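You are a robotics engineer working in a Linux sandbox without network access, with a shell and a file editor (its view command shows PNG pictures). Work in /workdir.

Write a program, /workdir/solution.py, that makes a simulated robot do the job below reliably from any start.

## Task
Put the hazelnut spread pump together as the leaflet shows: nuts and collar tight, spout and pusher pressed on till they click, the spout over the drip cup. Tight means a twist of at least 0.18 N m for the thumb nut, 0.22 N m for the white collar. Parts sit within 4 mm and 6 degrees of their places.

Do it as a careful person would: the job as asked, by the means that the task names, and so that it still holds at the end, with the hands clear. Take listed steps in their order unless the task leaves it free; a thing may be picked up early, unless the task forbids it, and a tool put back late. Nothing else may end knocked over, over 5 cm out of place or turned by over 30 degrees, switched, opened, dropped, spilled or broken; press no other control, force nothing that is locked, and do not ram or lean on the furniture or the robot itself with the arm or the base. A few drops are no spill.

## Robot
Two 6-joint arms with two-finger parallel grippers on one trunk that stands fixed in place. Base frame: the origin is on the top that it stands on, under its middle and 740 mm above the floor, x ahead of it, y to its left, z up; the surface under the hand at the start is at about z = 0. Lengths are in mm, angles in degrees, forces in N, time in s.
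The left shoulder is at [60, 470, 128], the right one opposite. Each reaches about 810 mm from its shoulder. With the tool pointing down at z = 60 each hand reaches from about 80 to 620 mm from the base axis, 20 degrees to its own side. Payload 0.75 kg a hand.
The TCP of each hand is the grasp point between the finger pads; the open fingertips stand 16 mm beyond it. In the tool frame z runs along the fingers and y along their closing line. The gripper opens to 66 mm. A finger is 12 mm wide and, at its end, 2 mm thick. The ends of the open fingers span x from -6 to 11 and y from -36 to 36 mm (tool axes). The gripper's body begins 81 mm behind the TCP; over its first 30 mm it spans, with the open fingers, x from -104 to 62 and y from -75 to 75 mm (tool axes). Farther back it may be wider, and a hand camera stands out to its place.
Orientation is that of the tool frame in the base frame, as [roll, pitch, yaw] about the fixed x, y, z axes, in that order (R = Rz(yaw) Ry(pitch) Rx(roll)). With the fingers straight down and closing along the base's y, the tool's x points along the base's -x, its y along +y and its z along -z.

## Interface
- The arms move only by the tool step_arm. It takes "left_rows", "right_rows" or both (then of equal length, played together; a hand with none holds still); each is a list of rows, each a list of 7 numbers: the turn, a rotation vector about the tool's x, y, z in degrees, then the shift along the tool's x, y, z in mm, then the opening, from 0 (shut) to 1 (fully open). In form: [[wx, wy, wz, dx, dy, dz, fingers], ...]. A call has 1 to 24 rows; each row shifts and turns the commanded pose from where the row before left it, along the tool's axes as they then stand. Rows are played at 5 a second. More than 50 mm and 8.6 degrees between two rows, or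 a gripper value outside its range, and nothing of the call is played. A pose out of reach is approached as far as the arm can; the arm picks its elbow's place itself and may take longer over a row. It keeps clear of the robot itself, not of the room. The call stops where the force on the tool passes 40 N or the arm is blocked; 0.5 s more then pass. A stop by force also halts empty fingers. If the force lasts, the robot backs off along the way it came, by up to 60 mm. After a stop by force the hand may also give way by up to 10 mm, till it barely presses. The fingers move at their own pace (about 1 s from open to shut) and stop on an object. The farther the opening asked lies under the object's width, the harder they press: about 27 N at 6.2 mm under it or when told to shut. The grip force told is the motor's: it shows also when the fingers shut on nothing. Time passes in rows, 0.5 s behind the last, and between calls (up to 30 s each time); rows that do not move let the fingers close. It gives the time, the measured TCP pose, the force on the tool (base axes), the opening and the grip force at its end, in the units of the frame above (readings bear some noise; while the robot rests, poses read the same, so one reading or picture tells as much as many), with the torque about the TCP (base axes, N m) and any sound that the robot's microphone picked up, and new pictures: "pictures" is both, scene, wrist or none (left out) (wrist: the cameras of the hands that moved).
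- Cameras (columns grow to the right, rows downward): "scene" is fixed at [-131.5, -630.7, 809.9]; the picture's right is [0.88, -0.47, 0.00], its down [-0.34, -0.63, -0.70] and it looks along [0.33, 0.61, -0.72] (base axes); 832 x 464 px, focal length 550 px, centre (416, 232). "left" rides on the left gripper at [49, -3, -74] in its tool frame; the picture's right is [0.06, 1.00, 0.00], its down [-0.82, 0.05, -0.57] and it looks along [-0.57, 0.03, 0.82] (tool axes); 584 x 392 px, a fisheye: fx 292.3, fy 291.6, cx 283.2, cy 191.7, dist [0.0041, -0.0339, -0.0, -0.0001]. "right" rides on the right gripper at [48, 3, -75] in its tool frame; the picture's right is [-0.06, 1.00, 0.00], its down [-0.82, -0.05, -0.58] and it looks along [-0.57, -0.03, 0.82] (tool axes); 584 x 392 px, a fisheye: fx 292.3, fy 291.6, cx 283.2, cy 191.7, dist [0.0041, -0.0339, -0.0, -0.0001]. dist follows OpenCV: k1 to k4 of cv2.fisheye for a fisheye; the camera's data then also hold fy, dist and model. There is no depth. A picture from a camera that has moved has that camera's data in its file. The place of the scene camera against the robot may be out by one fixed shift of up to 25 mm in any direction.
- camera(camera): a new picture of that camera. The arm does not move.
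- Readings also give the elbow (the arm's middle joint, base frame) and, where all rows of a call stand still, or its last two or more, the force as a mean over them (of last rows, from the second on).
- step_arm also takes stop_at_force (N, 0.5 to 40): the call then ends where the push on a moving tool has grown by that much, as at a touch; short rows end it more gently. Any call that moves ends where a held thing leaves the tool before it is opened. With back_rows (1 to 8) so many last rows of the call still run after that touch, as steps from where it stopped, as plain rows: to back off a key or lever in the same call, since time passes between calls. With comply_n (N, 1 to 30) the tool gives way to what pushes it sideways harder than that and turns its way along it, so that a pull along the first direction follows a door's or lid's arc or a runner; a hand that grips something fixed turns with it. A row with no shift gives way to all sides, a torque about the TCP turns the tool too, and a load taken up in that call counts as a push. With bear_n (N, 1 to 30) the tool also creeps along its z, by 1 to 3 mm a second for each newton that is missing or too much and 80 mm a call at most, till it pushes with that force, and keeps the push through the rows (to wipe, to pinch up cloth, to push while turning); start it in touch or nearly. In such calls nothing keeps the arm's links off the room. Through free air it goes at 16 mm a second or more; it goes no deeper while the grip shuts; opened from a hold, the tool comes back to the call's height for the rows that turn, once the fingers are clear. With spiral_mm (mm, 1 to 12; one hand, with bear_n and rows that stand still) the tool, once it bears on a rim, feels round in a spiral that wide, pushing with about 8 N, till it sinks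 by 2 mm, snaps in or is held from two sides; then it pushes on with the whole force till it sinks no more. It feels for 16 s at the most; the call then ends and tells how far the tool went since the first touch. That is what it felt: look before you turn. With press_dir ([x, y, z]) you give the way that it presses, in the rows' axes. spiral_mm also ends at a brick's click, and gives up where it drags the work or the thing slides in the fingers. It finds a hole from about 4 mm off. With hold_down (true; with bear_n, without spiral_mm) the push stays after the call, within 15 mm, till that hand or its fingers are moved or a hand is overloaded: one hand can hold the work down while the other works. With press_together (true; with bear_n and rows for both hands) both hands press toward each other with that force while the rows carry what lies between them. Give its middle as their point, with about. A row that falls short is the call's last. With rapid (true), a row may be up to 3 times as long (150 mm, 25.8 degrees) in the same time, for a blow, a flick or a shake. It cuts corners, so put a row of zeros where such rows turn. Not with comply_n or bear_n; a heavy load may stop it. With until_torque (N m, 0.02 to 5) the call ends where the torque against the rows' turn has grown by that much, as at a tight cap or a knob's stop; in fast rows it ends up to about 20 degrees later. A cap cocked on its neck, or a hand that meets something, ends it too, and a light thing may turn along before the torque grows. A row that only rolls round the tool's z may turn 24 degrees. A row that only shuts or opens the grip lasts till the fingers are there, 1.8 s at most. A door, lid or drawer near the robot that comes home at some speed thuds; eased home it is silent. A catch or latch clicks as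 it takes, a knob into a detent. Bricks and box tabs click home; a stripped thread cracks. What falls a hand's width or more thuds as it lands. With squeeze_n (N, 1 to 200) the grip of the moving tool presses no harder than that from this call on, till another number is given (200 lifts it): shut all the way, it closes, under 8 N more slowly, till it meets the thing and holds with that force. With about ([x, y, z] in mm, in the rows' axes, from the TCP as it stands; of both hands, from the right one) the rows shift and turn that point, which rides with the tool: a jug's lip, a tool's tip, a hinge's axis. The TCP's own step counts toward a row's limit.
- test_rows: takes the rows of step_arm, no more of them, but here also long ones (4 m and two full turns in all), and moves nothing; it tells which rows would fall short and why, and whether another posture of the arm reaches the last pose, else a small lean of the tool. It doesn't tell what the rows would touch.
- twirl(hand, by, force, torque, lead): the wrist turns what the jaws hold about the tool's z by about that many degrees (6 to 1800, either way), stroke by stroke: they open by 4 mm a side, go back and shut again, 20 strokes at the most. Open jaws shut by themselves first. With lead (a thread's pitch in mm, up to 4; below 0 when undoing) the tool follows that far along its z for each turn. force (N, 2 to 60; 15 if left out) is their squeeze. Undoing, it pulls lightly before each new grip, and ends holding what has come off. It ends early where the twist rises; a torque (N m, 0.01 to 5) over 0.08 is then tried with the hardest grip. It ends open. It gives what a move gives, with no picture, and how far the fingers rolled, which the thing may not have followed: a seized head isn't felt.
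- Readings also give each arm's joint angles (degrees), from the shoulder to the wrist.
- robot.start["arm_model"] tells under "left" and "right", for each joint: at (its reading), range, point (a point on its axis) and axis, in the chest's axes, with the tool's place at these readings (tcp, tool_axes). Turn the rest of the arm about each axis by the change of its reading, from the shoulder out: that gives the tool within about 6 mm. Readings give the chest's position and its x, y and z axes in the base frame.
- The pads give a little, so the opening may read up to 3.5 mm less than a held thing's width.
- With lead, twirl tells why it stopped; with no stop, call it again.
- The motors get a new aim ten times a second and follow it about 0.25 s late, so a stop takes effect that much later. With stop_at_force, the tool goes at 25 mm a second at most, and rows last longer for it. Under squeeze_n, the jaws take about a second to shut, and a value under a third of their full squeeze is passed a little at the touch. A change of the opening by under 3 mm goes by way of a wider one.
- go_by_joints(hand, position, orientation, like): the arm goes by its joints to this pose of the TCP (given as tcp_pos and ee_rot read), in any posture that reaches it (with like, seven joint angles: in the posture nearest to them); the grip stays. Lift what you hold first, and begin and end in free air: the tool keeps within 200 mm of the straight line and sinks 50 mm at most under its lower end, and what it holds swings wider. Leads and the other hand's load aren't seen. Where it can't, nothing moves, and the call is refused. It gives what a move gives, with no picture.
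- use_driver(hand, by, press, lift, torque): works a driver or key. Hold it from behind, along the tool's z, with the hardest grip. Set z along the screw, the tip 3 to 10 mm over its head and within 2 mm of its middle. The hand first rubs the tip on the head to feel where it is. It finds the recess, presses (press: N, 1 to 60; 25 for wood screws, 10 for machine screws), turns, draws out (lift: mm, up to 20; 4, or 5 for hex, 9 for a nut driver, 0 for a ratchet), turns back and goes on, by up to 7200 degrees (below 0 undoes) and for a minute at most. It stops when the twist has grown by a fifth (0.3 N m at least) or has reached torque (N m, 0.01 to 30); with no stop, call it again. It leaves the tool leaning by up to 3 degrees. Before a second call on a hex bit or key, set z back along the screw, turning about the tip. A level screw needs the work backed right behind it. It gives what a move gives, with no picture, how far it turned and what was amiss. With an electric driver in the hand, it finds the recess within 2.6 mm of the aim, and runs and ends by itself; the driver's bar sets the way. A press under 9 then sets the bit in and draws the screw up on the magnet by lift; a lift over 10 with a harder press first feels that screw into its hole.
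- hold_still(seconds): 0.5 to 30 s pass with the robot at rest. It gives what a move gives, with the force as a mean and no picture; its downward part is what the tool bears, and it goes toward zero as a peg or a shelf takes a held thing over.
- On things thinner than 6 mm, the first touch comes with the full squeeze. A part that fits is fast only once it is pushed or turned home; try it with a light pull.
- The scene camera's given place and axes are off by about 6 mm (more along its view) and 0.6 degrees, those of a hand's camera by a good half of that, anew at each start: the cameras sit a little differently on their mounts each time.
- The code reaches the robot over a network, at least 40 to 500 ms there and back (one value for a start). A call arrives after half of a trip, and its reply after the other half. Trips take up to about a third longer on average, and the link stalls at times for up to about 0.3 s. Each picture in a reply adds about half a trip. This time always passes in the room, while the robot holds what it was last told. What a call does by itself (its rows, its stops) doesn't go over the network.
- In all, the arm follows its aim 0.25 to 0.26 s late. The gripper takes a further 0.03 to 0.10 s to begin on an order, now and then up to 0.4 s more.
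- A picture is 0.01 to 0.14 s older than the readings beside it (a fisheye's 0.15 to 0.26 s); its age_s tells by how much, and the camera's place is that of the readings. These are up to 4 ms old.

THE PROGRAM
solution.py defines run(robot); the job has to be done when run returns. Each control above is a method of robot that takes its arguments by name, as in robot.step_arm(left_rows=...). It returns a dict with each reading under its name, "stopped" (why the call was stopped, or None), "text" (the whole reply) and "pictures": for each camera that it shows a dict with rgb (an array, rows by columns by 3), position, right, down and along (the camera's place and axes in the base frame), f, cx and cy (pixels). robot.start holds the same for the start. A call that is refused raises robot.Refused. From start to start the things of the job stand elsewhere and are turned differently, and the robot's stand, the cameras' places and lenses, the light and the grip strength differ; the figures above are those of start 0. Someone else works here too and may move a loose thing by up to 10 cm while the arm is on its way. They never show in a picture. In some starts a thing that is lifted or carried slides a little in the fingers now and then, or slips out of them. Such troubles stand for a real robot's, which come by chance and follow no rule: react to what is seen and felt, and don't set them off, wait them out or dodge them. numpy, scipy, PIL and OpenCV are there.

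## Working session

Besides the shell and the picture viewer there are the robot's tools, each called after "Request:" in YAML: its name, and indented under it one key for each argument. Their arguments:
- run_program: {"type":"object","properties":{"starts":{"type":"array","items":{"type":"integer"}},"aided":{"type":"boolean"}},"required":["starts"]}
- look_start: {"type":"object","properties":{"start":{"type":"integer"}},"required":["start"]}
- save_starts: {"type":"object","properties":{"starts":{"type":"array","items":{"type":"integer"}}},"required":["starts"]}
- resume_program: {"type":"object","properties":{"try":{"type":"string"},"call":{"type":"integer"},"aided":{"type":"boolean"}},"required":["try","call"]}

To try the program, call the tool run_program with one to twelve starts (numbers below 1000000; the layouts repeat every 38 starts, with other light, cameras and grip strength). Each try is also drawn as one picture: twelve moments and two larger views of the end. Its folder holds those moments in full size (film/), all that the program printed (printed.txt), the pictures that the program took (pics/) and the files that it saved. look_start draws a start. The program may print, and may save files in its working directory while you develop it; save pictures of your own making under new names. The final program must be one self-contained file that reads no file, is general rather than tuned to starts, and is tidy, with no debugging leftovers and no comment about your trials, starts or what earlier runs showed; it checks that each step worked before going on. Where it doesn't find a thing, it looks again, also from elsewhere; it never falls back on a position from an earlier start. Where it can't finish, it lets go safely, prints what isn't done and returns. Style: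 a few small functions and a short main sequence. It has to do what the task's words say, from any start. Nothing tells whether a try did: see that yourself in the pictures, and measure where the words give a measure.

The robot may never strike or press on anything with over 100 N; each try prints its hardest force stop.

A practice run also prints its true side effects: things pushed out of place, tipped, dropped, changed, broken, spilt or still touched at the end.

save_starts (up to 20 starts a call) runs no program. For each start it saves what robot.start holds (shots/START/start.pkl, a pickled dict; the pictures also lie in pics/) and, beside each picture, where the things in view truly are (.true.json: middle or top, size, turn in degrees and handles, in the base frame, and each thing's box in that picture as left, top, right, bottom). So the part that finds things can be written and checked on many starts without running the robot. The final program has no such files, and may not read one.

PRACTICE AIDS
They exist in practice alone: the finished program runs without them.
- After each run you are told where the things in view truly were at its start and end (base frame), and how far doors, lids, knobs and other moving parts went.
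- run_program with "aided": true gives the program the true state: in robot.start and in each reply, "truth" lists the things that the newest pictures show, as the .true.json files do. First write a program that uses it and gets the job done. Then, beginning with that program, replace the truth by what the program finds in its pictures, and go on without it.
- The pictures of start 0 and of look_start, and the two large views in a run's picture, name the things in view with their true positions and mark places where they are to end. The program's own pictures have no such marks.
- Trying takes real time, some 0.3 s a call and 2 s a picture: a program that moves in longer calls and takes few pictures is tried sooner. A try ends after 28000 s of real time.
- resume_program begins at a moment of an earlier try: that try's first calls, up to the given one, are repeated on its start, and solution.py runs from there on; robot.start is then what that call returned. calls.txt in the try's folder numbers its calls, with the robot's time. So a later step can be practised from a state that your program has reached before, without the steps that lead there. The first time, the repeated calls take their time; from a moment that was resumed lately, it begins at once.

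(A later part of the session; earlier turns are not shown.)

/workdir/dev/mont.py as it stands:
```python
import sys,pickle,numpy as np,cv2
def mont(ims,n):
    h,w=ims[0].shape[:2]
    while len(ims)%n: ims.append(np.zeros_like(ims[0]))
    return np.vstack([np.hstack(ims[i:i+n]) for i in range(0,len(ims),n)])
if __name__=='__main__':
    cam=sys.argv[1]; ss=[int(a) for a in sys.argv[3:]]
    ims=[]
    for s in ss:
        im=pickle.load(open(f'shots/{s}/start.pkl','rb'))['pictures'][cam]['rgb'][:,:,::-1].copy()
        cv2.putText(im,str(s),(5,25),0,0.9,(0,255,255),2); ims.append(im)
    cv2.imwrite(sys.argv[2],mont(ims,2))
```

```bash
cd /workdir; cmp solution.py runs/046_start285/solution.py && echo "solution.py is the tested one"; grep -n "note(\|# dev\|open(\|truth" solution.py; cd dev; python3 - <<'E'
import glob,os,cv2
from mont import mont
ims=[]
for s,k in {267:96,281:96,290:122,283:96,286:92,292:92,294:200,302:95,303:92,305:156,272:92,285:92}.items():
    fs=[f for f in sorted(glob.glob(f'/workdir/runs/046_start{s}/pics/*.png'),key=lambda f:int(os.path.basename(f).split('_')[0])) if not f.endswith('scene.png')]
    for i in ([k+1,k+2,k+7,k+8] if s in (267,281,290) else [k+7,k+8]):
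        im=cv2.imread(fs[i])[0:300,135:435].copy();cv2.putText(im,f'{s}:{i}',(5,18),0,.6,(0,255,255),2);ims.append(im)
cv2.imwrite('/tmp/a.png',mont(ims,6))
E
```

```text
solution.py is the tested one
```

View /tmp/a.png

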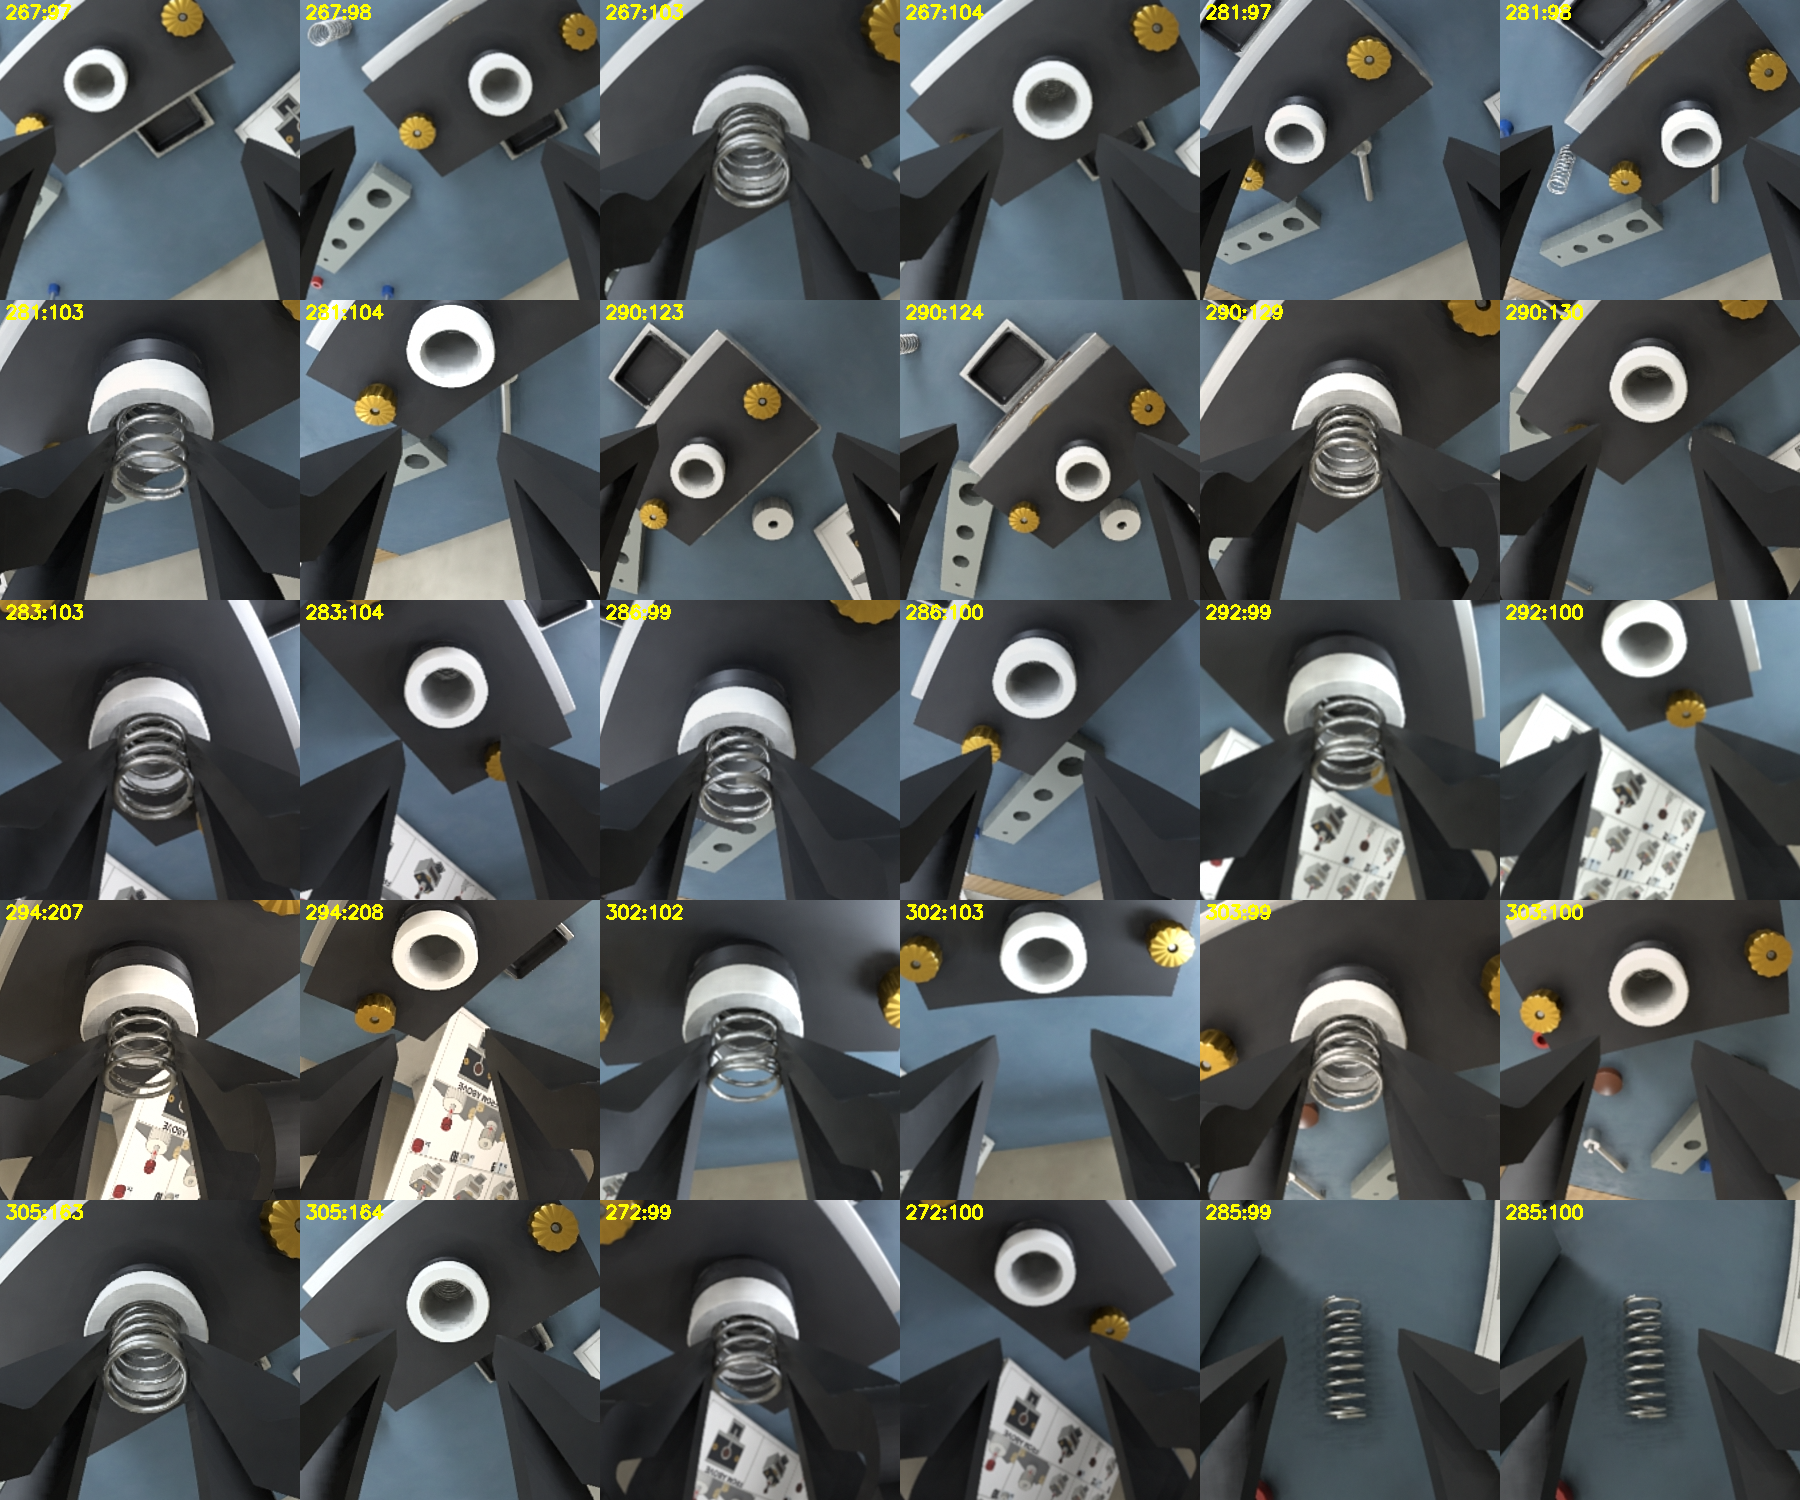

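```bash
cd /workdir/dev; python3 - <<'E'
import glob,os,cv2
from mont import mont
ims=[];s=285
fs=[f for f in sorted(glob.glob(f'/workdir/runs/046_start{s}/pics/*.png'),key=lambda f:int(os.path.basename(f).split('_')[0])) if not f.endswith('scene.png')]
for i in range(97,109):
    im=cv2.imread(fs[i])[0:300,135:435].copy();cv2.putText(im,f'{s}:{i}',(5,18),0,.6,(0,255,255),2);ims.append(im)
cv2.imwrite('/tmp/a.png',mont(ims,6))
E
cd ..; cmp solution.py runs/046_start285/solution.py && echo final-ok
```

```text
final-ok
```

View /tmp/a.png

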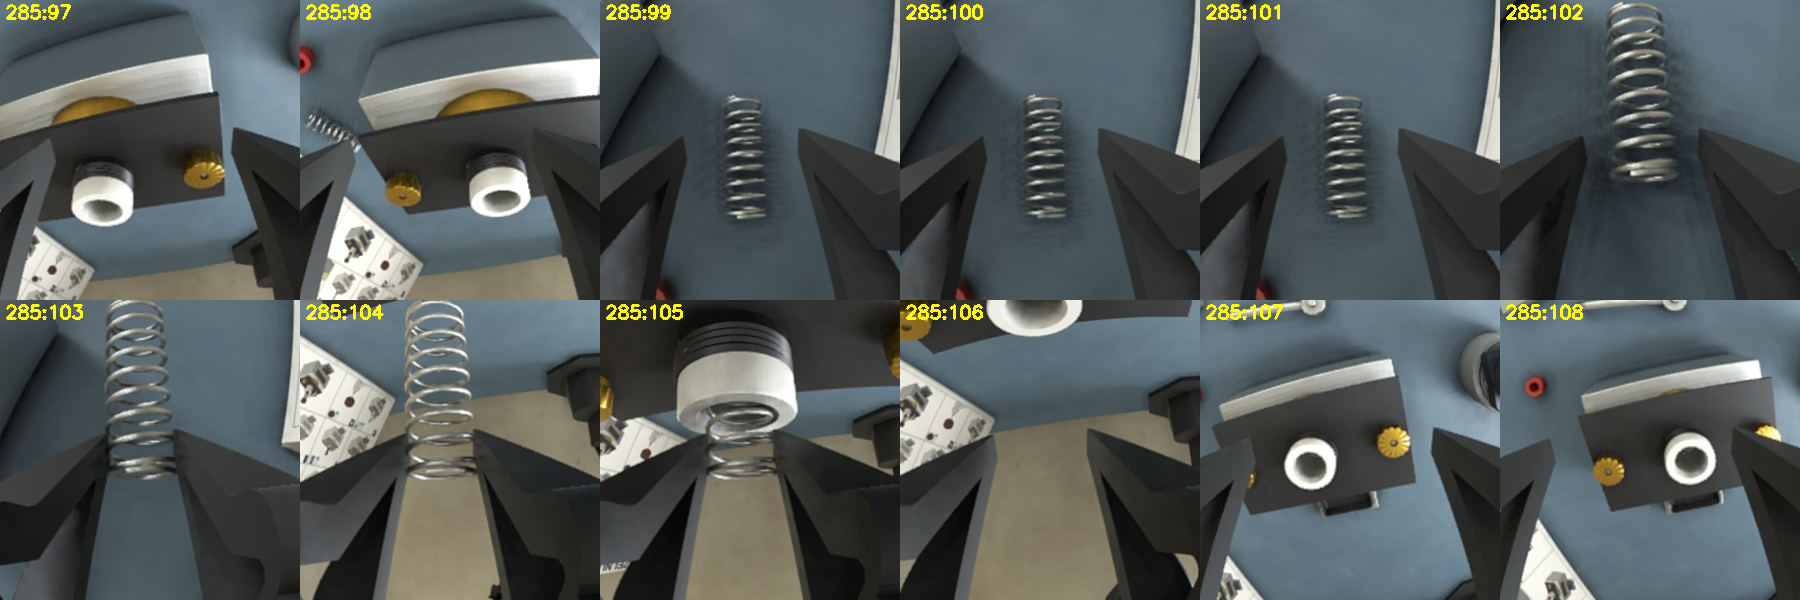

